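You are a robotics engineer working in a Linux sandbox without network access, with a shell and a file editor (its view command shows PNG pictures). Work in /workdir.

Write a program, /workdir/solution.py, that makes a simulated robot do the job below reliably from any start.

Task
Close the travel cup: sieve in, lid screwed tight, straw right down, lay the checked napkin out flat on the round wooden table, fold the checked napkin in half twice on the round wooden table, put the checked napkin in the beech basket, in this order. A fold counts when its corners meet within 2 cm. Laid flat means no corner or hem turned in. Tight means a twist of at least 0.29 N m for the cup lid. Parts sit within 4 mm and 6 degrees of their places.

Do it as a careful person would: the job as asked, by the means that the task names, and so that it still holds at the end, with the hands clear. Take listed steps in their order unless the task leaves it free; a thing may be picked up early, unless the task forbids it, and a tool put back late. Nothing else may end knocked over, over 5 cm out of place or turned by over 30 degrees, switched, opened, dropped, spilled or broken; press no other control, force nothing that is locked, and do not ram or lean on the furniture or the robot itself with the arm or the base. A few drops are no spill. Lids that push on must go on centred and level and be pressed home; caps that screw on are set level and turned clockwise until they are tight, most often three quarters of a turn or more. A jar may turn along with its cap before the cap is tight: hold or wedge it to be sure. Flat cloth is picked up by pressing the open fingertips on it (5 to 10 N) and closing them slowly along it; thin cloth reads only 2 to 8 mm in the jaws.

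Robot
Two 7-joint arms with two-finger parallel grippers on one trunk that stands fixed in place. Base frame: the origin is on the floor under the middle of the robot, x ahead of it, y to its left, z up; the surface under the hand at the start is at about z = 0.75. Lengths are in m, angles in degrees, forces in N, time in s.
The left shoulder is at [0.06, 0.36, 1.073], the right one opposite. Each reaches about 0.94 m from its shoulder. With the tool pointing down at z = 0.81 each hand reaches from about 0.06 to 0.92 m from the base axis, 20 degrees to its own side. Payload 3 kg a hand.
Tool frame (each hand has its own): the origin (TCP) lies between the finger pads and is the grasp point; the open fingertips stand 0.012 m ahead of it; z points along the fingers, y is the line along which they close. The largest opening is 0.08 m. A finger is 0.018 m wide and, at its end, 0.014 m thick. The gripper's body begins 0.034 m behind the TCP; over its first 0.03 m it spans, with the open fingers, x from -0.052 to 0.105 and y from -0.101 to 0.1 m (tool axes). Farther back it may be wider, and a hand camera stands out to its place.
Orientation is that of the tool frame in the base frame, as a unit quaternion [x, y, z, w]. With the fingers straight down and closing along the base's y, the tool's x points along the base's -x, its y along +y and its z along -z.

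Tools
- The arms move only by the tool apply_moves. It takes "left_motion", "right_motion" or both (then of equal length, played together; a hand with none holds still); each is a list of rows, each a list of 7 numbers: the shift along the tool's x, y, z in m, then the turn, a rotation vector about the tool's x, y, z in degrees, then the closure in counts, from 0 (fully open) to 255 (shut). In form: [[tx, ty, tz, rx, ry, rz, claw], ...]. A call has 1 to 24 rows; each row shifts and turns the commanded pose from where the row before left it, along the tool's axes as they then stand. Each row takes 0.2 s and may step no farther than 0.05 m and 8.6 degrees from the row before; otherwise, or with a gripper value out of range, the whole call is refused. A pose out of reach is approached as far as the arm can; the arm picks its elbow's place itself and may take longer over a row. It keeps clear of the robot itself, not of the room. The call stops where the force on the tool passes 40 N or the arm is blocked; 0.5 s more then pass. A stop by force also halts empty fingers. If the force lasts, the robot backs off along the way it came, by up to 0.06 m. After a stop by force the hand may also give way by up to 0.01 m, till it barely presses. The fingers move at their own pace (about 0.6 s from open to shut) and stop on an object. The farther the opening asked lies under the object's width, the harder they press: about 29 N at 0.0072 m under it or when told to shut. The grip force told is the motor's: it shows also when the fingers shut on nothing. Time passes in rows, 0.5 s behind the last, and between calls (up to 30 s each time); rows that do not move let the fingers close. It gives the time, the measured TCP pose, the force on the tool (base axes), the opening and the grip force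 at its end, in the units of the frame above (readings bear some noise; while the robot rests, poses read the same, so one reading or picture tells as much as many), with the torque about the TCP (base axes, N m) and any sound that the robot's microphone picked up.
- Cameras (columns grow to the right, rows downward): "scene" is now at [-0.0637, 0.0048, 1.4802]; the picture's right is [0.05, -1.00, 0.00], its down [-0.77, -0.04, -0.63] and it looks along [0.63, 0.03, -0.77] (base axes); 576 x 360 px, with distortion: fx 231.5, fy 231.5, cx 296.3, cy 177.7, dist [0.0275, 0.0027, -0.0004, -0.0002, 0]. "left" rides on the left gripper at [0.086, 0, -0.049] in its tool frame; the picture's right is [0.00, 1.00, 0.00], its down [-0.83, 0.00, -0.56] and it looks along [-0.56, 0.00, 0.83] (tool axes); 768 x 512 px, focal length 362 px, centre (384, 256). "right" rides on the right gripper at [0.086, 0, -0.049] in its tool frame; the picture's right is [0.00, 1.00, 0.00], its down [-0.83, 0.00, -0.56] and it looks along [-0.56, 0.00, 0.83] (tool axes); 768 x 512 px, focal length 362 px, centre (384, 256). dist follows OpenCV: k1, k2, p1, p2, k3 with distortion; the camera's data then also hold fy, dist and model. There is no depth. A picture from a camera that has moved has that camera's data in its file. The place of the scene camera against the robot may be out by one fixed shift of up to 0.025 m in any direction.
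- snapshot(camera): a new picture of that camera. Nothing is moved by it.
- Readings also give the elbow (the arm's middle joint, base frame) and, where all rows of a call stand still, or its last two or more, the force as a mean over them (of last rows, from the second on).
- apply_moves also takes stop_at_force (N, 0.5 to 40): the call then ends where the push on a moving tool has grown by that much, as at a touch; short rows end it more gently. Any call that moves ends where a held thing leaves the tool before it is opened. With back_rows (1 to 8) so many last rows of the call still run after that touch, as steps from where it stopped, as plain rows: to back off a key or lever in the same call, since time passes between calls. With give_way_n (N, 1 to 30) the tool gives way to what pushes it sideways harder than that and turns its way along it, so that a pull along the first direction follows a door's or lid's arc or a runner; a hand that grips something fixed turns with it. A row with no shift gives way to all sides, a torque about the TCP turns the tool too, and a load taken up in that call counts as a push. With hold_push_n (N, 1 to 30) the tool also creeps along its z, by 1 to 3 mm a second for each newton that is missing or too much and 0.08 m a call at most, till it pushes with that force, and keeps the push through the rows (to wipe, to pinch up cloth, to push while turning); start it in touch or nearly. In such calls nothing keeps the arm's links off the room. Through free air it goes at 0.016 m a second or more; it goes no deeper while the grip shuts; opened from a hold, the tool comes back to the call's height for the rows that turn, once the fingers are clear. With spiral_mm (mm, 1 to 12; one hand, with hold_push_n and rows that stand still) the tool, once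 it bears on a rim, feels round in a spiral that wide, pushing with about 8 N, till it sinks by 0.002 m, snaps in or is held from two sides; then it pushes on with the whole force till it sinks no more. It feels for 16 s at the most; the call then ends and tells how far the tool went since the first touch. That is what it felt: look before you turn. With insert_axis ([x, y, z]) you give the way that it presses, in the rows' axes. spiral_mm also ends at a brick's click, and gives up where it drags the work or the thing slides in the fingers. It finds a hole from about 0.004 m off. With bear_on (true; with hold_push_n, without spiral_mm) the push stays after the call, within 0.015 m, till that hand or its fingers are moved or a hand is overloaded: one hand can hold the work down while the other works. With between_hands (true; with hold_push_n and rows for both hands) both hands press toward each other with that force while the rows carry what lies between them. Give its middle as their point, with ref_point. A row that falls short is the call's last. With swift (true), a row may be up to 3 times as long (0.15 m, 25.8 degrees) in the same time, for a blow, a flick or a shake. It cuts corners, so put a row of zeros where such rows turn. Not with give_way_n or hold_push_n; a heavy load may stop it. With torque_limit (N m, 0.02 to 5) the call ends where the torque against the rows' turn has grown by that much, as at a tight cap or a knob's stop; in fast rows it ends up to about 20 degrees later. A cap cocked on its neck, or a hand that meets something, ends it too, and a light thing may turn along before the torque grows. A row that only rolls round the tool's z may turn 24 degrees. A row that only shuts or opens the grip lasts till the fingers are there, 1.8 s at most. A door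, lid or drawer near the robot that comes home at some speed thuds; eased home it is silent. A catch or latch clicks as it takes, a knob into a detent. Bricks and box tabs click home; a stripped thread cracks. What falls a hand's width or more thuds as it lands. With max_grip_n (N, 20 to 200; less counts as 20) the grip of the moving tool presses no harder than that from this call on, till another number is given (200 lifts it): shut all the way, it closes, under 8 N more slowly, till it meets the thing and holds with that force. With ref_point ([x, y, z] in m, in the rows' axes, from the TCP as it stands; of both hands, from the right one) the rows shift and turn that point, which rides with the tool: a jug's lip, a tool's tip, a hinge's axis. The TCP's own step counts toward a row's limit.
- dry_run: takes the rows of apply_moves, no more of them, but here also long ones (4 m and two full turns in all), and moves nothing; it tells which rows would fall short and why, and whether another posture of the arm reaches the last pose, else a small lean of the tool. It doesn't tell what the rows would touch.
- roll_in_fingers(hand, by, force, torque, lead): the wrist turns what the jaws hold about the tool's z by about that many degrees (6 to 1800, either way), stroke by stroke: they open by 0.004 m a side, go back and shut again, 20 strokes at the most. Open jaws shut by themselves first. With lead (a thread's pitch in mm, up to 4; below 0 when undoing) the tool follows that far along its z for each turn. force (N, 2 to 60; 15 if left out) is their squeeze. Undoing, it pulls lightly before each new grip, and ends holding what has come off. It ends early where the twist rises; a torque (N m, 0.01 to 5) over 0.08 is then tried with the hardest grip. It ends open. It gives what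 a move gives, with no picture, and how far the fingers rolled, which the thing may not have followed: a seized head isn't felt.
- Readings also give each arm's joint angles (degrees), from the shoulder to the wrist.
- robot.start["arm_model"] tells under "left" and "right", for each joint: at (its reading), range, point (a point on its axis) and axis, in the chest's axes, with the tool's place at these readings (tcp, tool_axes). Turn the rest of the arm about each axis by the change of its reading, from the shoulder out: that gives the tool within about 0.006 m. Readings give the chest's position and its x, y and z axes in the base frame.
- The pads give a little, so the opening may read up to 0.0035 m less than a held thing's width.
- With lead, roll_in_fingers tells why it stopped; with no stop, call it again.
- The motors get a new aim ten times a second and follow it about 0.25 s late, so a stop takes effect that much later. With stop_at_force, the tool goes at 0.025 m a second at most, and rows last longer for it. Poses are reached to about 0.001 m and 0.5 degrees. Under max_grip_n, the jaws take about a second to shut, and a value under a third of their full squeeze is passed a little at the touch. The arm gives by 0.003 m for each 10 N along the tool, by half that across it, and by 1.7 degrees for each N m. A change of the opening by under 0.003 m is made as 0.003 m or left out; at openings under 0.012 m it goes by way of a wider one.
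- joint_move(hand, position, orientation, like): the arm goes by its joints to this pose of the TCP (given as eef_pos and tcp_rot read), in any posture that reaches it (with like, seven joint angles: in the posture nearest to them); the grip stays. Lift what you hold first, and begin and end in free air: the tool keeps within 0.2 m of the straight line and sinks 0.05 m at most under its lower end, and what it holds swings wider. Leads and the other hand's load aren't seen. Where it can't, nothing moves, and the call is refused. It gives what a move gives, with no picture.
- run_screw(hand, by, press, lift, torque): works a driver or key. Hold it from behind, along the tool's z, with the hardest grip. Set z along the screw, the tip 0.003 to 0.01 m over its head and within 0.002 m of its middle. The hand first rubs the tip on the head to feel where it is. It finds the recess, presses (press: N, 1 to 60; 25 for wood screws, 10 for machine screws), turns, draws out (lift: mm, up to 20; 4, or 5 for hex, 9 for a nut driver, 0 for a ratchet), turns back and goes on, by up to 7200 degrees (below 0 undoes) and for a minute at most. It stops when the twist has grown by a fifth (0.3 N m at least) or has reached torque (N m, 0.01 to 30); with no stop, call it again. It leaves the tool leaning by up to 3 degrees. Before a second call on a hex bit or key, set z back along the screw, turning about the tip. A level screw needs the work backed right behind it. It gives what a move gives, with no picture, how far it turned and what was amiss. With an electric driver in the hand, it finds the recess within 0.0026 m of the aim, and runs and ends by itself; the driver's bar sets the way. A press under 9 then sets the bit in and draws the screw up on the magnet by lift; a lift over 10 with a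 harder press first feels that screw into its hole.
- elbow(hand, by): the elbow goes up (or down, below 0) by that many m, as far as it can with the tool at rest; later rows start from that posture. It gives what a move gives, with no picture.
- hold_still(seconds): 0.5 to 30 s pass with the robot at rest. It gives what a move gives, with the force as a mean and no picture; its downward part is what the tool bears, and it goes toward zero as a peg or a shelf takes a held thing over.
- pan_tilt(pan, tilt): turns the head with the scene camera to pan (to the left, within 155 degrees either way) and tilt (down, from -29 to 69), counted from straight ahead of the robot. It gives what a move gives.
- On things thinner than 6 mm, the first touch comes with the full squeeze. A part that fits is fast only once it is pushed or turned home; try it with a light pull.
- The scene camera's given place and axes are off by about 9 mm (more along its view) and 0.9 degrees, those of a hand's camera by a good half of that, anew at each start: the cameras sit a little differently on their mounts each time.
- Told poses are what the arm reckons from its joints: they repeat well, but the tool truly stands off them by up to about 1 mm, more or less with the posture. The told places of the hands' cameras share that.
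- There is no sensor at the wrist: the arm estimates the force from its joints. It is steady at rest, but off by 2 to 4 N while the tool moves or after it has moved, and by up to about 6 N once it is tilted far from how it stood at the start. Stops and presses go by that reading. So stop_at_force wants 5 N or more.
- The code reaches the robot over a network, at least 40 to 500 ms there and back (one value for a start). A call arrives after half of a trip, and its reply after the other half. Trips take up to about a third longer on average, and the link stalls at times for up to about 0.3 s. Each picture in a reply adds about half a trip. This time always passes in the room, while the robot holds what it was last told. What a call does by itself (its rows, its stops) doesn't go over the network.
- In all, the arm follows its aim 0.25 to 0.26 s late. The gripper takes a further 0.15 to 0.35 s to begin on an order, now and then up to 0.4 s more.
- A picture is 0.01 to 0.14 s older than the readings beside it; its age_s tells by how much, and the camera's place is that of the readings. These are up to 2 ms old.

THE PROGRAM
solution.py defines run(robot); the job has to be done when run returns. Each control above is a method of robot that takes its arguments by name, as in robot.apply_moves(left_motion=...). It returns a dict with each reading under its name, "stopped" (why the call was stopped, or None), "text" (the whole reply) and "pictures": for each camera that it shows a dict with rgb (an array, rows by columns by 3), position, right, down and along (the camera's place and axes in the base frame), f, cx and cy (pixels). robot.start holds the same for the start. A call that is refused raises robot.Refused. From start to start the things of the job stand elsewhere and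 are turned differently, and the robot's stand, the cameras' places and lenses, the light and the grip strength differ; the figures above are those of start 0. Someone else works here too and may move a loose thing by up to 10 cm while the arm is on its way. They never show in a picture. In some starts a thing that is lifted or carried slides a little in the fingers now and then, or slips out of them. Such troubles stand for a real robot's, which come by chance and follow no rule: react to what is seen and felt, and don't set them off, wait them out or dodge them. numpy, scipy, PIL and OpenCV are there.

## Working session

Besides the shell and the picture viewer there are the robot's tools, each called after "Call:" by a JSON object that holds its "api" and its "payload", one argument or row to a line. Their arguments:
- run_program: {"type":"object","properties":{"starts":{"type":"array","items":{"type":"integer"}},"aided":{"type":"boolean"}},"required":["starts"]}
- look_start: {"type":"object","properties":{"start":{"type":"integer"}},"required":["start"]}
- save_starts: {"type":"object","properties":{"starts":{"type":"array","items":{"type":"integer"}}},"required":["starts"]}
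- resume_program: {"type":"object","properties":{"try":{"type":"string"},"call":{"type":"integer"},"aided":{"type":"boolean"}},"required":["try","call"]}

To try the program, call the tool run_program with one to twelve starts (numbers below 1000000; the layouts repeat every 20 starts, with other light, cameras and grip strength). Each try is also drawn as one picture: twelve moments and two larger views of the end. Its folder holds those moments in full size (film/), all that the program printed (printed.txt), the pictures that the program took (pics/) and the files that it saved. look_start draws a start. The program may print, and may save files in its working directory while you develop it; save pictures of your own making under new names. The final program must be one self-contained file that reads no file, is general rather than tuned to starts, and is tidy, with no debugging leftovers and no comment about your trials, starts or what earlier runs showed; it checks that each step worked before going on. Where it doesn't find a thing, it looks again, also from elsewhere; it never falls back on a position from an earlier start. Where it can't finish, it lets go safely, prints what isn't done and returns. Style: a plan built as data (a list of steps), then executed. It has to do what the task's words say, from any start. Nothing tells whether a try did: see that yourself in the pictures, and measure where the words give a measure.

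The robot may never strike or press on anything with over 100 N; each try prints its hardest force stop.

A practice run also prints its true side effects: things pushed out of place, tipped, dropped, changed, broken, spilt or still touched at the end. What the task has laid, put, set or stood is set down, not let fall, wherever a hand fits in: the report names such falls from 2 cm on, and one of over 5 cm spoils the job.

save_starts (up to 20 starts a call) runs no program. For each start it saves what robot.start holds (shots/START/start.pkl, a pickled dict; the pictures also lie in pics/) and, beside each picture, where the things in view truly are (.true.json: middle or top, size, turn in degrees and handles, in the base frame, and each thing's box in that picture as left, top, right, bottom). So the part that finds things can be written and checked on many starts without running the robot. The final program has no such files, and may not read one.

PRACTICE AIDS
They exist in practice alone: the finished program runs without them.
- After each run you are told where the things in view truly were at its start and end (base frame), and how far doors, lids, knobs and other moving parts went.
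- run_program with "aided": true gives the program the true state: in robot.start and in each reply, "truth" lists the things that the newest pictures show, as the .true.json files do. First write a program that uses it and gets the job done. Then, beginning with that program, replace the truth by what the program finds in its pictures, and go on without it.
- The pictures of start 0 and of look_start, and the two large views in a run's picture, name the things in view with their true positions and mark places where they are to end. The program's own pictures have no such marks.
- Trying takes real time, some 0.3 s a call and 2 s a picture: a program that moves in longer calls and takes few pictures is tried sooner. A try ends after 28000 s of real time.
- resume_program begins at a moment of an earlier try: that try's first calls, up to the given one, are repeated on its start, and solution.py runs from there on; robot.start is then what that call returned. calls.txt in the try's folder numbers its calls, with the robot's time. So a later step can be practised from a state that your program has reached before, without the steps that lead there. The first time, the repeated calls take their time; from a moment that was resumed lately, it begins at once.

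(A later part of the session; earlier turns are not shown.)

```bash
cd /workdir; cat src/h_cloth.py
```

```text
# ---------------------------------------------------------------- the napkin's steps

TOUCH = TABLE + 0.016
HELD = TABLE + 0.028
HALF = NAPKIN / 2
BASKET_FLOOR = TABLE + 0.005
CRAMPED = 0.37  # nearer than this to its shoulder, a hand presses unsteadily


def square_outline(long, wide):
    corners = rectangle(long, wide, 0.001)
    return np.vstack([corners[::8], hull(corners, corners[:, :2], 40)[0]])


def side_lengths(quad):
    return length(quad - np.roll(quad, -1, 0))


def best_choice(cost, bounds):
    return differential_evolution(cost, bounds, popsize=8, maxiter=40, tol=0, atol=3e-5, polish=False, seed=0).x


def side_by_side(middle, z, azimuth, half, pitch=0.0, splay=0.0, **more):
    """Waypoints for both hands, abreast of each other and with their cameras outward.

    `pitch` leans the fingers forward; `splay` leans the wrists apart, the right one 3 degrees less than the left.
    """
    forward, left = unit(azimuth), unit(azimuth + 90)
    leans = {"left": -splay * left, "right": max(splay - 3, 0) * left}
    return {hand: dict(to=at(middle + SIDE[hand] * half * left, z), azimuth=azimuth + 90 * SIDE[hand],
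                       lean=pitch * forward + leans[hand], **more) for hand in HANDS}


def by_hand(*stages):
    """Turn stages that give each hand a waypoint into a list of waypoints for each hand."""
    return {hand: [stage[hand] for stage in stages] for hand in stages[0]}


class NapkinWork:
    """Flattens, folds and stows the napkin.

    The work is done in a lane: the free square of the table that lies nearest to the robot.
    """

    CORNER_INSET, CORNER_SPAN = 0.018, 0.04
    PINCH_INSET, PINCH_SPAN, PINCH_PUSH = 0.011, 0.049, 14
    END_INSET, END_SPAN, END_PUSH, END_TILT = 0.015, 0.078, 22, 0.7
    SHORT_FLAP, USUAL_FLAP, LONG_FLAP, CARRY, LAY_INSET = 0.048, 0.069, 0.084, 0.055, 0.013
    LAYING = [(0, 0.35), (0.018, 0.333), (0.062, 0.302), (0.16, 0.2), (0.26, 0.098), (0.313, 0.05), (0.328, 0.035)]
    STROKE_PUSH, DRAW_PUSH, DRAW_TILT = 14, 12, 0.8
    OVERHANG, EDGE_LEAN, EDGE_GAP = 0.044, 50, 0.012

    def __init__(self, arms, scene):
        self.arms, self.scene = arms, scene
        self.centre, self.azimuth, self.seen, self.white = None, 0.0, None, {}
        self.fold_azimuth, self.loose_corner, self.floor, self.elbow = 0.0, None, TABLE, ELBOW_UP

    # -- looking

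    def lane(self, along, across=0.0, z=TABLE):
        return at(self.centre + along * unit(self.azimuth) + across * unit(self.azimuth + 90), z)

    def choose_lane(self):
        square, near = square_outline(NAPKIN, NAPKIN), self.scene.napkin_place if self.centre is None else self.centre

        def cost(choice):
            gap = self.scene.free(placed(square, np.r_[choice[:2], 0, 0, 0, choice[2]])).min()
            return -min(gap, 0.012) + 0.02 * length(choice[:2]) + 1e-4 * abs(choice[2])

        choice = best_choice(cost, [(near[0] - 0.15, near[0] + 0.15), (near[1] - 0.2, near[1] + 0.2), (-20, 20)])
        self.centre, self.azimuth = at(choice, TABLE), choice[2]

    def napkin_in(self, view, height=0.001, near=None):
        others, colour = (self.scene.bodies().values(), pale) if self.floor == TABLE else ((), unwooden)
        return Napkin(view, self.scene.napkin_place if near is None else near, others, self.floor + height, colour)

    def look(self, target=None, distance=0.42, height=0.001):
        """Look down on the whole napkin with the right hand, from elsewhere if the first view misses some of it."""
        target = self.lane(0) if target is None else at(target, TABLE)
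        self.keep_left_clear()
        self.set_elbow(ELBOW_UP)
        self.seen = None
        for farther in (0.0, 0.05, 0.12):
            sight = looking_at(target, distance + farther, self.azimuth + 180, 24, 10)
            view = self.scene.view_from("right", dict(sight, jaws=OPEN))
            for name in ("tray", "basket", "lid"):
                self.scene.watch(view, name)
            try:
                self.seen = self.napkin_in(view, height)
            except Failed:
                continue
            target = self.scene.napkin_place = self.seen.middle
            if self.seen.whole:
                break
        if self.seen is None:
            raise Failed("the napkin is not to be seen")
        return self.seen

    def keep_left_clear(self):
        rest = self.lane(-0.15, 0.41, 1.0)
        if self.arms.place("left")[1] < rest[1] - 0.02:
            self.scene.travel("left", dict(to=rest, azimuth=90, lean=LEVEL, jaws=OPEN))

    def set_elbow(self, elbow):
        """Bring the right arm into a posture, unless it has that one and has not drifted far from it."""
        if elbow != self.elbow or abs(self.arms.state["right_joint angles"][2] - elbow[2]) > 70:
            self.scene.travel("right", dict(to=(0.47, -0.46, 1.0), azimuth=270, lean=LEVEL, jaws=OPEN))
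            self.arms.swing("right", elbow)
            self.elbow = elbow

    # -- handling

    def land(self, spots, push=8):
        """Set the fingertips down on their spots."""
        for hand, spot in spots.items():
            self.scene.travel(hand, dict(spot, z=TABLE + 0.085))
        self.arms.move({hand: [dict(z=spot["to"][2] + 0.02), dict(z=spot["to"][2], rows=2)]
                        for hand, spot in spots.items()})
        self.arms.press({hand: [dict(rows=4)] for hand in spots}, push)
        if max(self.arms.place(hand)[2] for hand in spots) > TOUCH + self.floor - TABLE + 0.0045:
            raise Failed("something keeps the fingers off the table")

    def slide(self, spot, azimuth, jaws, *way):
        """Draw the cloth over the table under the right hand's fingertips."""
        self.land({"right": dict(to=at(spot, TOUCH), azimuth=azimuth, lean=LEVEL, jaws=jaws)})
        self.arms.press({"right": [*way, dict(rows=1)]}, 8.5, step=0.012, turn=4)
        self.arms.go("right", dict(z=TABLE + 0.07))

    def take_up(self, spots, closing, push):
        """Land, close the jaws along the cloth and lift it a little; `closing` gives a hand's next waypoints.

        Jaws that stick on a ridge of cloth ease off and close again. Where a hand gets no hold, the cloth is spread out.
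        """
        arms = self.arms
        self.land(spots)
        for _ in range(4):
            if not arms.feel({hand: closing(hand) for hand in spots}, hold_push_n=push, max_grip_n=20):
                break
        arms.each(spots, dict(z=HELD, lean=LEVEL), dict(rows=2), max_grip_n=200)
        for hand in list(spots) * 2:
            if 0.008 < arms.width(hand) < 0.02:
                arms.go(hand, dict(z=TOUCH + 0.003, rows=2), dict(jaws=arms.width(hand) + 0.006), dict(jaws=0),
                        dict(z=HELD, rows=2), dict(rows=2))
        if not self.holds_cloth(spots):
            self.spread(spots)
            raise Failed("the fingers get no hold on the cloth")

    def spread(self, spots):
        """Put the gathered cloth down and open the jaws along it, back to the spots where they landed."""
        arms = self.arms
        arms.move({hand: [dict(z=spot["to"][2] + 0.003, lean=spot["lean"], rows=2)] for hand, spot in spots.items()})
        arms.press({hand: [dict(rows=3), dict(to=spot["to"][:2], jaws=spot["jaws"], rows=10), dict(rows=2)]
                    for hand, spot in spots.items()}, 8)
        arms.each(spots, dict(z=TABLE + 0.07))

    def holds_cloth(self, hands=HANDS):
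        return all(0.0008 < self.arms.width(hand) < 0.012 for hand in hands)

    def check_grip(self, hands=HANDS):
        if not self.holds_cloth(hands):
            raise Failed("the cloth has slipped out of the jaws")

    def scoop(self, hems, inward, span, push=12, tilt=2, z=TOUCH):
        """Take hems: one finger pins the cloth while the other comes from the bare table and gathers it."""
        def closing(hand):
            left = max(self.arms.width(hand) - 0.013, 0)
            gather = dict(jaws=0.013 if left else 0, by=left / 2 * inward, rows=1 + int(left / 0.0045))
            return [gather, dict(jaws=0, by=0.004 * inward * (self.arms.width(hand) > 0.005)), dict(rows=2)]

        spots = {}
        for hand, hem in hems.items():
            spot = reaching(hand, at(hem + (span / 2 - 0.003) * inward, z), heading(inward) + 90 * SIDE[hand],
                            np.cross(inward, UP), 0.004)
            spots[hand] = dict(spot, lean=spot["lean"] + tilt * inward, jaws=span)
        self.take_up(spots, closing, push)

    def draw_top(self, hem):
        """Pin the lower layers at a hem with one finger and draw the top layer up to it with the other."""
        way, obstacles = min(hem.short - 0.004, 0.04), self.scene.obstacles()
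        place = at(hem.place - (hem.short + 0.019) / 2 * hem.outward, TOUCH + 0.001 + self.floor - TABLE)
        spots = [reaching("right", place, heading(hem.outward) + turn, np.cross(hem.outward, UP), 0.004)
                 for turn in (-90, 90)]
        spots = [dict(spot, lean=spot["lean"] - self.DRAW_TILT * hem.outward, jaws=hem.short + 0.014) for spot in spots]
        spot = max(spots, key=lambda spot: min(clearance(obstacles, spot), 0.006)
                   - 1e-5 * abs(wrap(spot["azimuth"] - MID_AZIMUTH["right"])))
        if clearance(obstacles, spot) > 0.003:
            self.land({"right": spot}, self.DRAW_PUSH)
            draw = dict(jaws=spot["jaws"] - way, by=way / 2 * hem.outward, rows=1 + int(way / 0.003))
            self.arms.feel({"right": [draw, dict(rows=2)]}, hold_push_n=self.DRAW_PUSH, max_grip_n=20)
            self.arms.go("right", dict(by=0.05 * UP))

    def even_out(self, hems):
        """Draw the top layer out wherever it ends short; `hems` looks how the layers meet."""
        for _ in range(3):
            hem = max(hems(), key=lambda hem: hem.short)
            if hem.short < 0.014:
                break
            self.draw_top(hem)

    def between_hands(self):
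        """The middle between the hands, the direction square to their line, and half their spacing."""
        left, right = map(self.arms.place, HANDS)
        return (left + right) / 2, heading(left - right) - 90, length(left - right) / 2

    def carrying(self, keys, step, hinged=False):
        """Waypoints for both hands through keys of (middle, height, azimuth, half spacing), leaning as reach asks."""
        keys = np.array([np.r_[middle[:2], rest] for middle, *rest in keys])
        ways = {hand: [] for hand in HANDS}
        for before, after in zip(keys, keys[1:]):
            count = 1 + int((length((after - before)[:3]) + 0.003 * abs(after - before)[3]) / step)
            for key in np.linspace(before, after, count + 1)[1:]:
                for hand, pose in side_by_side(at(key), *key[2:]).items():
                    ways[hand].append(reaching(hand, pose["to"], pose["azimuth"], unit(key[3]) if hinged else None))
        return ways

    def carry(self, *keys, step=0.025, hinged=False):
        self.arms.move(self.carrying(keys, step, hinged), step=1.5 * step)
        self.check_grip()

    def lift_off(self):
        self.arms.move({hand: [dict(by=0.05 * UP), dict(by=0.09 * UP + 0.04 * unit(self.azimuth + 135 * SIDE[hand]))]
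                        for hand in HANDS})

    # -- laying it out flat

    def open_corner(self, napkin, hand, partner=None):
        """The open corner that suits a hand best; with a partner, one to the right of it that shares a hem with it."""
        corners = [corner for corner in napkin.corners() if corner.doubt < 0.48]
        if partner is not None:
            corners = [corner for corner in corners if (corner.white_hems - partner.white_hems) % 2
                       and (partner.tip - corner.tip) @ unit(self.azimuth + 90) > 0.12]
        if not corners:
            raise Failed("no corner of the napkin lies open")
        best = self.lane(-HALF, SIDE[hand] * HALF)
        return min(corners, key=lambda corner: length(corner.tip - best) + corner.doubt / 3)

    def draw_out(self, napkin):
        """Draw a corner out of the heap, to where the left hand can take it."""
        corner, toward = self.open_corner(napkin, "left"), unit(self.azimuth + 105)
        spot = corner.tip + 0.028 * unit(corner.inward)
        least = 0.11 if napkin.area < 0.6 * NAPKIN ** 2 else 0.0
        way = next((way for way in np.arange(least, 0.3, 0.005) if spare_reach(
            "left", dict(to=spot + way * toward + 0.01 * UP, azimuth=60, lean=LEVEL)) > 0.012), least)
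        if way:
            self.slide(spot, corner.inward - 90, 0.012, dict(by=way * toward))
        return bool(way)

    def take_corner(self, hand, corner):
        inward = corner.inward + 45 * SIDE[hand]
        self.scoop({hand: corner.tip + self.CORNER_INSET * unit(inward - 90 * SIDE[hand])}, unit(inward), self.CORNER_SPAN)

    def drape(self):
        """Lift the held hem till the napkin hangs free, then lay it down from its far hem toward the robot."""
        arms, azimuth, half = self.arms, self.azimuth, HALF - self.CORNER_INSET
        middle, start, now = self.between_hands()
        top = (self.lane(-0.06), TABLE + 0.37, azimuth)
        self.carry((middle, HELD, start, now), (middle, TABLE + 0.05, start, min(now, half - 0.012)),
                   (self.lane(-0.07), TABLE + 0.17, azimuth, half - 0.012), (*top, half - 0.012), step=0.03)
        arms.feel(self.carrying([(*top, half - 0.012), (*top, half + 0.002)], 0.025), stop_at_force=5)
        half, far = self.between_hands()[2] - 0.002, 0.185
        while spare_reach("left", reaching("left", self.lane(far, half, TABLE + 0.35), 90)) < 0.003:
            far -= 0.005
        curve = [(self.lane(far - back), TABLE + height, azimuth, half) for back, height in self.LAYING]
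        self.carry((*top, half), curve[0], step=0.03)
        arms.each(HANDS, dict(rows=3))
        self.carry(*curve)
        arms.each(HANDS, dict(jaws=0.06, by=-0.025 * unit(azimuth), rows=5), dict(rows=1), dict(z=TABLE + 0.06), step=0.01)
        self.lift_off()

    def flatten(self):
        self.choose_lane()
        napkin = self.look()
        if self.draw_out(napkin):
            napkin = self.look()
        first = self.open_corner(napkin, "left")
        near = self.open_corner(napkin, "right", first).tip
        self.scene.travel("right", dict(to=self.lane(-0.02, -0.2, 1.0), azimuth=self.azimuth + 230))
        self.take_corner("left", first)
        for _ in range(3):
            view = self.scene.view_from("right", looking_at(at(near, TABLE), 0.30, self.azimuth + 230, 20, 8))
            second = self.open_corner(self.napkin_in(view), "right", first)
            with suppress(Failed):
                self.take_corner("right", second)
                break
        self.check_grip()
        self.drape()
        far_left, far_right = self.look().quad(self.azimuth)[:2]
        far, forward = (far_left + far_right) / 2, unit(self.azimuth)
        pull = self.lane(HALF) - far
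        pull += max(0.02 - pull @ forward, 0) * forward
        skew = wrap(heading(far_left - far_right) - 90 - self.azimuth)
< truncated lines 293-432 >
...self.slide(start[0], start[1] + grip_turn, OPEN, *way)

    def turn_strip(self, napkin):
        """Turn the strip end on to the robot and slide it to where both hands can fold it."""
        obstacles = self.scene.obstacles()
        obstacles = obstacles[length((obstacles - self.centre)[:, :2]) < 0.35]
        along, across, skew, _ = best_choice(
            lambda c: self.fold_cost(self.lane(c[0], c[1]), self.azimuth + c[2], c[3], obstacles),
            [(-0.04, 0.17), (-0.09, 0.09), (-12, 12), (0, 0.2)])
        start = (napkin.quad(self.fold_azimuth).mean(0), self.fold_azimuth)
        goal = self.scene.napkin_place, self.fold_azimuth = self.lane(along, across), self.azimuth + skew
        self.glide(square_outline(NAPKIN + 0.01, HALF + 0.005), start, goal, 270)

    def fold_twice(self):
        """Take the strip's near end by both corners and lay it on the far end."""
        self.turn_strip(self.seen)
        far = self.take_end(self.look())
        grips = self.lay_flap(far, self.carry_over(far))
        self.loose_corner = far["right"]
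        self.keep_left_clear()
        for share in (0.5, 0.96, 0):
            grip, corner = ((1 - share) * places["right"] + share * places["left"] for places in (grips, far))
            self.unroll(grip, self.fold_azimuth, (corner - grip) @ unit(self.fold_azimuth))

    def take_end(self, napkin):
        """Scoop up the strip's near end and draw it back as far as the fold needs; returns the far corners."""
        far_left, far_right, near_right, near_left = quad = napkin.quad(self.fold_azimuth)
        azimuth = self.fold_azimuth = heading(far_left + far_right - near_left - near_right)
        forward, left, obstacles = unit(azimuth), unit(azimuth + 90), self.scene.obstacles()
        drag = min(np.arange(0, 0.2, 0.004), key=lambda drag: self.fold_cost(quad.mean(0), azimuth, drag, obstacles))
        hems = {}
        for hand, corner in (("right", near_right), ("left", near_left)):
            outward = SIDE[hand] * left
            side = napkin.edge(corner + 0.04 * (forward - outward), outward, 0.035)
            hems[hand] = napkin.edge(side - self.END_INSET * outward, -forward)
        self.set_elbow(ELBOW_OUT)
        self.scoop(hems, forward, self.END_SPAN, self.END_PUSH, self.END_TILT, TOUCH + 0.001)
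        middle, start, half = self.between_hands()
        self.arms.move(by_hand(side_by_side(middle - 0.3 * drag * forward, HELD, start, half - 0.0005, 0, 5),
                               side_by_side(middle - drag * forward, HELD, start, half - 0.0005, -6, 6)), step=0.015)
        self.scene.napkin_place = quad.mean(0) - drag * forward
        return {"left": far_left - drag * forward, "right": far_right - drag * forward}

    def see_far_corners(self, far):
        """Bring the far corners up to date from the hands' cameras; returns what each of them shows of the napkin."""
        self.check_grip()
        seen = {hand: self.napkin_in(self.scene.view(hand), 0.003, far[hand]) for hand in HANDS}
        for hand, napkin in seen.items():
            tip = napkin.tip(far[hand], unit(self.fold_azimuth + 45 * SIDE[hand]))
            far[hand] = far[hand] if tip is None else tip
        return seen

    def carry_over(self, far):
        """Carry the held end over the strip and pin it down a flap's length short of the far corners.

        The flap is the cloth that the jaws have gathered; what is left of the strip tells roughly how long it is.
        Returns that length.
        """
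        arms, (middle, start, half), azimuth = self.arms, self.between_hands(), self.fold_azimuth
        forward, taut, flap = unit(azimuth), arms.place("right"), self.USUAL_FLAP

        def near_goal(back, z, pitch, splay, **more):
            self.fold_azimuth = azimuth + np.clip(wrap(heading(far["left"] - far["right"]) - 90 - azimuth), -4, 4)
            ahead, left = unit(self.fold_azimuth), unit(self.fold_azimuth + 90)
            along = (far["left"] - far["right"]) @ ahead / 2 - flap - back
            place = far["right"] + along * ahead + (self.LAY_INSET + half) * left
            return side_by_side(place, z, self.fold_azimuth, half, pitch, splay, **more)

        arms.move(by_hand(side_by_side(middle + 0.01 * forward, HELD + 0.007, start, half, -6, 6),
                          side_by_side(middle + self.CARRY * forward, HELD + self.CARRY, start, half, 0, 6),
                          near_goal(self.CARRY, TOUCH + self.CARRY, 0, 6), near_goal(0.028, TOUCH + 0.03, 4, 4),
                          {hand: dict(rows=2) for hand in HANDS}), step=0.015)
        self.see_far_corners(far)
        if NAPKIN - (far["right"] - taut) @ forward > self.USUAL_FLAP + 0.004:
            flap = self.LONG_FLAP
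        arms.move(by_hand(near_goal(0.001, TOUCH + 0.005, 4, 3), near_goal(0, TOUCH + 0.003, 4, 3, rows=2)), step=0.015)
        arms.press({hand: [dict(rows=4)] for hand in HANDS}, 6)
        return flap

    def flap_pull(self, hand, napkin, corner, about):
        """How much farther a hand should draw the held end; the checks behind its fingers tell the flap's length."""
        forward, inward = unit(self.fold_azimuth), unit(self.fold_azimuth - 90 * SIDE[hand])
        behind = at(self.arms.place(hand), TABLE + 0.004) - 0.04 * forward - 0.011 * inward
        flap = -napkin.seam(behind, -forward, inward, not self.white["left"], 1, -0.04 - about) - 0.04
        flap += np.interp(flap, (self.SHORT_FLAP, self.USUAL_FLAP), (-0.005, 0.002))
        pull = np.clip((corner - self.arms.place(hand)) @ forward - flap, 0, 0.03)
        pose = self.arms.waypoint(self.arms.aim[hand])
        while pull > 0 and clearance(self.scene.obstacles(), dict(pose, to=pose["to"] + (pull + 0.02) * forward)) < 0.004:
            pull = max(pull - 0.003, 0)
        return pull

    def lay_flap(self, far, flap):
        """Draw the held end on till its hem will meet the far one and let go of it; returns where the hands were.

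        Where pinning has shoved the strip forward, a tuck lies under the fingers, which makes the flap a long one.
        """
        arms, forward, before = self.arms, unit(self.fold_azimuth), far["right"]
        for first in (True, False):
            seen = self.see_far_corners(far)
            if first and (far["right"] - before) @ forward > 0.009:
                flap = self.LONG_FLAP
            pulls = {hand: self.flap_pull(hand, seen[hand], far[hand], flap - 0.005) for hand in HANDS}
            pulls["left"] = np.clip(pulls["left"], pulls["right"] - 0.008, pulls["right"] + 0.008)
            goals = {hand: at(arms.place(hand)) + pull * forward for hand, pull in pulls.items()}
            left = normed(goals["left"] - goals["right"])
            aside = np.clip(self.LAY_INSET - (goals["right"] - far["right"]) @ left, -0.008, 0.008)
            if max(*pulls.values(), abs(aside)) < 0.004:
                break
            arms.move({hand: [dict(z=TOUCH + 0.012, rows=2), dict(by=pull * forward + aside * left, rows=4),
                              dict(z=TOUCH + 0.003, rows=2)] for hand, pull in pulls.items()})
            arms.press({hand: [dict(rows=4)] for hand in HANDS}, 6)
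        grips = {hand: arms.place(hand) for hand in HANDS}
        arms.press({hand: [dict(jaws=0.04, by=0.019 * forward + 0.001 * UP, rows=4), dict(rows=2)] for hand in HANDS}, 6)
        arms.each(HANDS, dict(z=TOUCH + 0.009, rows=2), dict(z=TOUCH + 0.06), step=0.015)
        self.lift_off()
        return grips

    def unroll(self, place, azimuth, flap):
        """Lay the gathered hem out: one finger pins the cloth while the other strokes on, and so up to the hem."""
        arms, forward, hem = self.arms, unit(azimuth), np.clip(flap - 0.008, 0.035, 0.076)

        def stance(z, behind, ahead, pitch, rows=1):
            """The waypoint with the two fingers that far ahead of the place, and leaning forward by the pitch."""
            slope, jaws = np.sin(np.radians(pitch)), ahead - behind
            shift = (behind + jaws / 2 - 0.012 * slope) * forward + (jaws / 2 + 0.01) * abs(slope) * UP
            return dict(to=at(place, z) + shift, azimuth=azimuth - 90, lean=pitch * forward, jaws=jaws, rows=rows)

        start = (-0.05, -0.046, 0.8)
        stroke = [(-0.05, -0.015, 0.8, 4), (-0.05, 0.03, 10, 6), (-0.05, 0.03, 10), (-0.05, 0.03, 0, 3)]
        step = [(-0.05, 0.03, -5, 2), (0, 0.03, -8, 5), (0, 0.03, -8), (0, 0.03, 0.8, 2)]
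        iron = [(0, hem, 0.8, 4), (0, hem, -1, 2), (0, hem, -1, 3)]
        self.land({"right": stance(TOUCH + 0.003, *start)}, self.STROKE_PUSH)
        z = arms.aim["right"][2] - stance(0, *start)["to"][2]
        arms.press({"right": [stance(z, *key) for key in stroke + step + iron]}, self.STROKE_PUSH)
        arms.go("right", dict(by=0.01 * UP), dict(z=TOUCH + 0.06))

    def packet(self):
        """Look straight down on the corner at which the napkin's own four corners lie; returns the packet's quad."""
        napkin = self.look(self.loose_corner + 0.035 * unit(self.fold_azimuth + 135), 0.32, 0.005)
        quad = napkin.quad(self.fold_azimuth)
        self.loose_corner, self.fold_azimuth = quad[1], heading(quad[3] - quad[1]) - 135
        return quad

    def packet_hems(self):
        """How the layers meet at the loose corners of the napkin folded twice."""
        tip, white = self.packet()[1], (not self.white["left"], not self.white["far"])
        return self.seen.hems(tip, (self.fold_azimuth + 180, self.fold_azimuth + 90), white)

    def is_packet(self):
        return side_lengths(self.packet()).max() < HALF + 0.04 and self.seen.checks >= 20

    def packet_corners_meet(self):
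        """Whether the top layer neither ends short nor, by the packet's size, hides the others."""
        along, across = (hem.short for hem in self.packet_hems())
        sides = side_lengths(self.seen.quad(self.fold_azimuth)) - HALF
        return np.hypot(max(along, 2 * (sides[1] - 0.0035)), max(across, sides[0] - 0.002)) < 0.024

    # -- into the basket

    def stow(self):
        """Take the packet by its four corners together and lay it along a diagonal of the basket."""
        if self.floor != TABLE:
            raise Failed("the napkin lies askew in the basket")
        self.find_basket()
        edge, inward = self.slide_to_edge(self.packet())
        self.take_at_edge(edge, inward)
        self.lay_in_basket(inward)

    def find_basket(self):
        scene = self.scene
        sight = looking_at(scene.place("basket"), 0.36, self.azimuth + 180, 24, 10)
        if not scene.refind([scene.view_from("right", sight)], "basket"):
            raise Failed("the basket is not to be seen")

    def under_edge(self, edge, inward, out, height, jaws=OPEN, **more):
        """The waypoint with the right hand's lower fingertip that far outside the table's edge and above it."""
        pose = dict(azimuth=inward + 90, lean=self.EDGE_LEAN * unit(inward), jaws=jaws, **more)
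        tip = edge - out * unit(inward) + height * UP
        return dict(pose, to=tip + tool_axes(pose["azimuth"], pose["lean"]) @ (0, jaws / 2, -0.012))

    def slide_to_edge(self, quad):
        """Slide the packet till its loose corners hang over the table's edge; returns that place and the way in."""
        table, square = self.scene.place("table"), square_outline(HALF + 0.008, HALF + 0.008)
        to_middle, toward = length(quad[1] - quad.mean(0)), heading(SHOULDER["right"] - table)

        def layout(bearing, skew):
            edge, inward = table + TABLE_RADIUS * unit(bearing), bearing - 180 + skew
            return edge, inward, edge + (to_middle - self.OVERHANG) * unit(inward)

        def cost(choice):
            edge, inward, middle = layout(*choice)
            room = self.scene.free(placed(square, np.r_[middle, 0, 0, inward - 135]), 0.08).min()
            reach = spare_reach("right", self.under_edge(edge, inward, 0.045, 0))
            return -min(room, 0.012) - 0.15 * min(reach, 0.08) + 5e-5 * abs(choice[1])

        edge, inward, middle = layout(*best_choice(cost, [(toward % 360 + 5, toward % 360 + 45), (-10, 18)]))
        start, goal = (quad.mean(0), self.fold_azimuth), (middle, wrap(inward - 135, self.fold_azimuth - 90))
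        self.glide(square, start, goal, 225, 0.08)
        self.scene.napkin_place, self.fold_azimuth = goal
        self.loose_corner = middle - to_middle * unit(inward)
        return edge, inward

    def take_at_edge(self, edge, inward):
        """Hook the lower finger under the hanging corners, raise them and shut the jaws on them."""
        arms, at_edge = self.arms, partial(self.under_edge, edge, inward)
        self.scene.travel("right", dict(to=edge + 0.2 * UP + 0.05 * unit(inward), azimuth=inward + 90, jaws=OPEN))
        arms.swing("right", ELBOW_IN, at_edge(0.03, 0.11))
        arms.go("right", at_edge(0.045, 0.05), at_edge(0.048, -0.052), dict(rows=1))
        arms.feel({"right": [at_edge(0.007, -0.052)]}, stop_at_force=6)
        arms.go("right", at_edge(0.008, -0.03), at_edge(0.01, -0.012), at_edge(self.EDGE_GAP, 0.002), dict(rows=1),
                step=0.008)
        arms.go("right", at_edge(self.EDGE_GAP, 0.002, 0.013, rows=10), at_edge(self.EDGE_GAP, 0.002, 0), dict(rows=2),
                max_grip_n=200)
        arms.go("right", dict(by=0.04 * UP + 0.005 * unit(inward)), step=0.015)
        self.check_grip(["right"])

    def lay_in_basket(self, inward):
        arms, basket, flap = self.arms, self.scene.place("basket"), self.OVERHANG - self.EDGE_GAP
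        hang = HALF * np.sqrt(2) - flap + 0.004
        top, near = TOUCH + hang, flap - 0.105

        def laying(azimuth):
            return [reaching("right", at(basket + along * unit(azimuth), z), azimuth + 90) for along, z in (
                (0.135, top + 0.055), (0.135, top), (near + 0.025, TABLE + 0.055), (near, TABLE + 0.035))]

        azimuth = wrap(self.scene.poses["basket"][5] + 45, inward, 90)
        arms.go("right", dict(by=0.5 * hang * unit(inward), z=top + 0.05, lean=LEVEL), dict(rows=3), step=0.02)
        way = laying(azimuth)
        arms.go("right", way[0], dict(rows=4), *way[1:], step=0.015, turn=5)
        self.check_grip(["right"])
        arms.go("right", dict(jaws=0.03, by=-0.012 * unit(azimuth), rows=6), dict(rows=2), dict(z=TABLE + 0.1))
        self.floor, self.scene.napkin_place = BASKET_FLOOR, basket
        self.loose_corner, self.fold_azimuth = basket - 0.12 * unit(azimuth), azimuth - 135

    def is_stowed(self):
        return self.is_packet() and self.scene.outside("basket", self.seen.outline).max() < -0.002

    def let_go(self):
        """Set down whatever cloth the hands hold, open them and raise them."""
        arms = self.arms
        for hand in HANDS:
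            if 0.0008 < arms.width(hand) < 0.02 and arms.aim[hand][2] > HELD + 0.03:
                arms.feel({hand: [dict(z=HELD + 0.03)]}, stop_at_force=10)
        arms.feel({hand: [dict(jaws=0.05), dict(rows=3), dict(z=max(arms.aim[hand][2], 0.88))] for hand in HANDS})
```

```bash
cd /workdir; sed -n 288,436p src/h_cloth.py
```

```text
        far_left, far_right = self.look().quad(self.azimuth)[:2]
        far, forward = (far_left + far_right) / 2, unit(self.azimuth)
        pull = self.lane(HALF) - far
        pull += max(0.02 - pull @ forward, 0) * forward
        skew = wrap(heading(far_left - far_right) - 90 - self.azimuth)
        self.slide(far - 0.03 * forward, self.azimuth + 180, OPEN, dict(by=at(pull), turn=-skew, rows=2))

    def is_flat(self):
        napkin = self.look()
        tips = np.array([corner.tip for corner in napkin.corners() if corner.doubt < 0.6]).reshape(-1, 3)
        quad = napkin.quad(self.azimuth)
        sharp = all(length(tips - corner).min(initial=1) < 0.0135 for corner in quad)
        return sharp and napkin.checks >= 98 and side_lengths(quad).min() > NAPKIN - 0.015

    # -- the first fold

    def midline_spots(self, napkin):
        """Where the hands pinch the two ends of the line that halves the napkin."""
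        far_left, far_right, near_right, near_left = napkin.quad(self.azimuth)
        left, back = normed(far_left + near_left - far_right - near_right), normed(near_left - far_left)
        self.white = {"far": napkin.has_white_hem(-back), "left": napkin.has_white_hem(left)}
        ends = {}
        for hand, far, near in (("left", far_left, near_left), ("right", far_right, near_right)):
            outward, along = SIDE[hand] * left, normed(near - far)
            end = napkin.edge((far + near) / 2 - 0.04 * outward, outward)
            ends[hand] = end + napkin.seam(end, along, -outward, self.white["far"]) * along
        left = normed(ends["left"] - ends["right"])
        return {hand: dict(to=at(end - self.PINCH_INSET * SIDE[hand] * left, TOUCH + 0.001),
                           azimuth=heading(SIDE[hand] * left), lean=LEVEL, jaws=self.PINCH_SPAN)
                for hand, end in ends.items()}

    def margins(self, stages, obstacles):
        """The least reach to spare and the least room from the things about that the hands have at these waypoints."""
        poses = [pair for stage in stages for pair in stage.items()]
        return min(spare_reach(*pair) for pair in poses), min(clearance(obstacles, pose) for _, pose in poses)

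    def tent_curve(self, along, across, skew):
        """The keys by which the napkin, hanging from its midline, is laid down that far from the usual place."""
        azimuth, hang = self.azimuth + skew, HALF - self.PINCH_SPAN / 2 + 0.012
        end = self.lane(along - hang - 0.01, across)
        sweep = [(hang + 0.04, hang + 0.045), (hang + 0.04, hang + 0.015)]
        slope = [(height + 0.016, height) for height in np.linspace(hang - 0.012, 0.045, 6)]
        return [(end + ahead * unit(azimuth), TABLE + height, azimuth)
                for ahead, height in [*sweep, *slope, (0.01, 0.03), (0, 0.022)]]

    def tent_cost(self, along, across, skew, obstacles):
        curve = self.tent_curve(along, across, skew)
        end, _, azimuth = curve[-1]
        stages = [{hand: dict(reaching(hand, pose["to"], pose["azimuth"], unit(azimuth)), jaws=0)
                   for hand, pose in side_by_side(*key, HALF - self.PINCH_INSET).items()} for key in curve]
        pitches = np.array([pose["lean"] @ unit(azimuth) for stage in stages for pose in stage.values()])
        strip = placed(square_outline(HALF, NAPKIN), np.r_[end + 0.055 * unit(azimuth), 0, 0, azimuth])
        gap = min(*self.margins(stages, obstacles), self.scene.free(strip, 0.015).min())
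        return (-min(gap, 0.008) + 0.01 * (abs(along) + abs(across))
                + 1e-4 * (abs(skew) + 0.5 * pitches.max() - 2 * min(pitches.min() + 8, 0)))

    def draw_within_reach(self):
        """Slide the flat napkin toward the robot as far as the hands need to get at its midline."""
        forward, obstacles, spots = unit(self.azimuth), self.scene.obstacles(), self.midline_spots(self.seen)
        back = max(np.arange(0, 0.1, 0.005), key=lambda back: min(0.003, *self.margins(
            [{hand: dict(spot, to=spot["to"] - back * forward) for hand, spot in spots.items()}], obstacles)) - back / 15)
        if back:
            spot = self.seen.quad(self.azimuth)[2:].mean(0) + 0.03 * forward
            while min(spare_reach("right", dict(to=at(spot - back * forward, TOUCH), azimuth=180, lean=LEVEL)),
                      self.scene.free(spot - back * forward)) < 0.005:
                spot += 0.005 * forward
            self.slide(spot, self.azimuth + 180, OPEN, dict(by=-back * forward, rows=2))
            self.look()

    def pinch_midline(self):
        spots = self.midline_spots(self.seen)
        if length((spots["right"]["to"] - SHOULDER["right"])[:2]) < CRAMPED + 0.08:
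            self.set_elbow(ELBOW_OUT)
        self.take_up(dict(reversed(spots.items())), lambda hand: [dict(jaws=0), dict(rows=2)], self.PINCH_PUSH)

    def fold_once(self):
        """Lift the napkin by its midline, so that both halves hang alike, and lay it down toward the robot."""
        arms, obstacles = self.arms, self.scene.obstacles()
        self.draw_within_reach()
        curve = self.tent_curve(*best_choice(lambda choice: self.tent_cost(*choice, obstacles),
                                             [(-0.03, 0.06), (-0.03, 0.03), (-12, 12)]))
        self.pinch_midline()
        middle, start, half = self.between_hands()
        curve, half = [(*key, half - 0.0005) for key in curve], half - 0.0005
        forward = unit(curve[0][2])
        self.carry((middle, HELD, start, half), (middle, curve[0][1], start, half), curve[0], step=0.02, hinged=True)
        arms.each(HANDS, dict(rows=3))
        self.carry(*curve, step=0.015, hinged=True)
        arms.each(HANDS, dict(jaws=0.03, by=-0.013 * forward - 0.001 * UP, rows=3),
                  dict(by=-self.PINCH_SPAN / 3 * forward + 0.003 * UP, rows=2), dict(z=TABLE + 0.05), step=0.012)
        self.lift_off()
        self.fold_azimuth, self.scene.napkin_place = curve[0][2] + 90, curve[-1][0] + HALF / 3 * forward

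    def strip_hems(self):
        """How the layers meet at the two open corners of the napkin folded once."""
        napkin, white = self.look(self.scene.napkin_place, 0.35, 0.002), self.white
        _, far, near, _ = napkin.quad(self.fold_azimuth)
        along = self.fold_azimuth = heading(far - near)
        self.loose_corner = far
        return (napkin.hems(far, (along + 90, along + 180), (white["far"], white["left"]))
                + napkin.hems(near, (along + 90, along), (white["far"], not white["left"])))

    def is_strip(self):
        napkin = self.look(self.scene.napkin_place, 0.35, 0.002)
        return napkin.area < 0.62 * NAPKIN ** 2 and napkin.checks >= 40

    def strip_corners_meet(self):
        """Whether the top layer neither ends short nor, by the strip's size, hides the other."""
        short = max(hem.short for hem in self.strip_hems())
        far, right, near, _ = side_lengths(self.seen.quad(self.fold_azimuth))
        return short < 0.021 and right < NAPKIN + 0.022 and max(far, near) < HALF + 0.016

    # -- the second fold

    def fold_stages(self, near, azimuth, drag):
        """The hands' waypoints that matter when the strip's end at `near` is scooped, drawn back and carried over."""
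        half, start, end = HALF / 2 + 0.005 - self.END_INSET, self.USUAL_FLAP - drag, NAPKIN - drag - self.SHORT_FLAP
        stages = [(-0.005, TOUCH, 0, 0, 0), (0.036, TOUCH, 0, 0, OPEN), (start, HELD, -8, 6, 0),
                  (start + self.CARRY, HELD + self.CARRY, 0, 6, 0), (end - 0.075, TOUCH + self.CARRY, 0, 6, 0),
                  (end, TOUCH, 6, 3, 0), (end + 0.02, TOUCH, 8, 3, 0.04), (end + 0.02, TOUCH + 0.05, 8, 3, 0.04)]
        return [side_by_side(near + along * unit(azimuth), z, azimuth, half, pitch, splay, jaws=jaws)
                for along, z, pitch, splay, jaws in stages]

    def fold_cost(self, middle, azimuth, drag, obstacles):
        forward = unit(azimuth)
        strip = placed(square_outline(NAPKIN + 0.01, HALF + 0.005), np.r_[middle, 0, 0, azimuth])
        end = middle + (HALF / 2 - drag) * forward
        packet = placed(square_outline(HALF + 0.01, HALF + 0.01), np.r_[end, 0, 0, azimuth])
        stages = self.fold_stages(middle - HALF * forward, azimuth, drag)
        reach, room = self.margins(stages, obstacles)
        ease = 0.008 + 0.2 * (length((stages[0]["right"]["to"] - SHOULDER["right"])[:2]) - CRAMPED)
        gaps = np.minimum([self.scene.free(np.vstack([strip, packet])).min(), reach, room - 0.008, ease], 0.008)
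        return -gaps.sum() + 0.025 * drag - 0.018 * middle[0] + 1e-4 * abs(azimuth - self.azimuth)

    def glide(self, outline, start, goal, grip_turn, overhang=0.02):
        """Slide the folded cloth past the things about; `start` and `goal` each give its middle and its azimuth."""
        way, turn = [], goal[1] - start[1]
        for share in np.linspace(0, 1, 10)[1:]:
            straight = start[0] + share * (goal[0] - start[0])
            places = grid(straight, 0.06 * (share < 1), 0.004).reshape(-1, 3)
            turned = placed(outline, [0, 0, 0, 0, 0, start[1] + share * turn])
            gaps = self.scene.free(places[:, None] + turned, overhang).min(1)
            worth = np.minimum(gaps, 0.012) - 0.1 * length(places - straight)
            way.append(dict(to=places[worth.argmax(), :2], turn=turn / 9))
        self.slide(start[0], start[1] + grip_turn, OPEN, *way)

    def turn_strip(self, napkin):
        """Turn the strip end on to the robot and slide it to where both hands can fold it."""
        obstacles = self.scene.obstacles()
```

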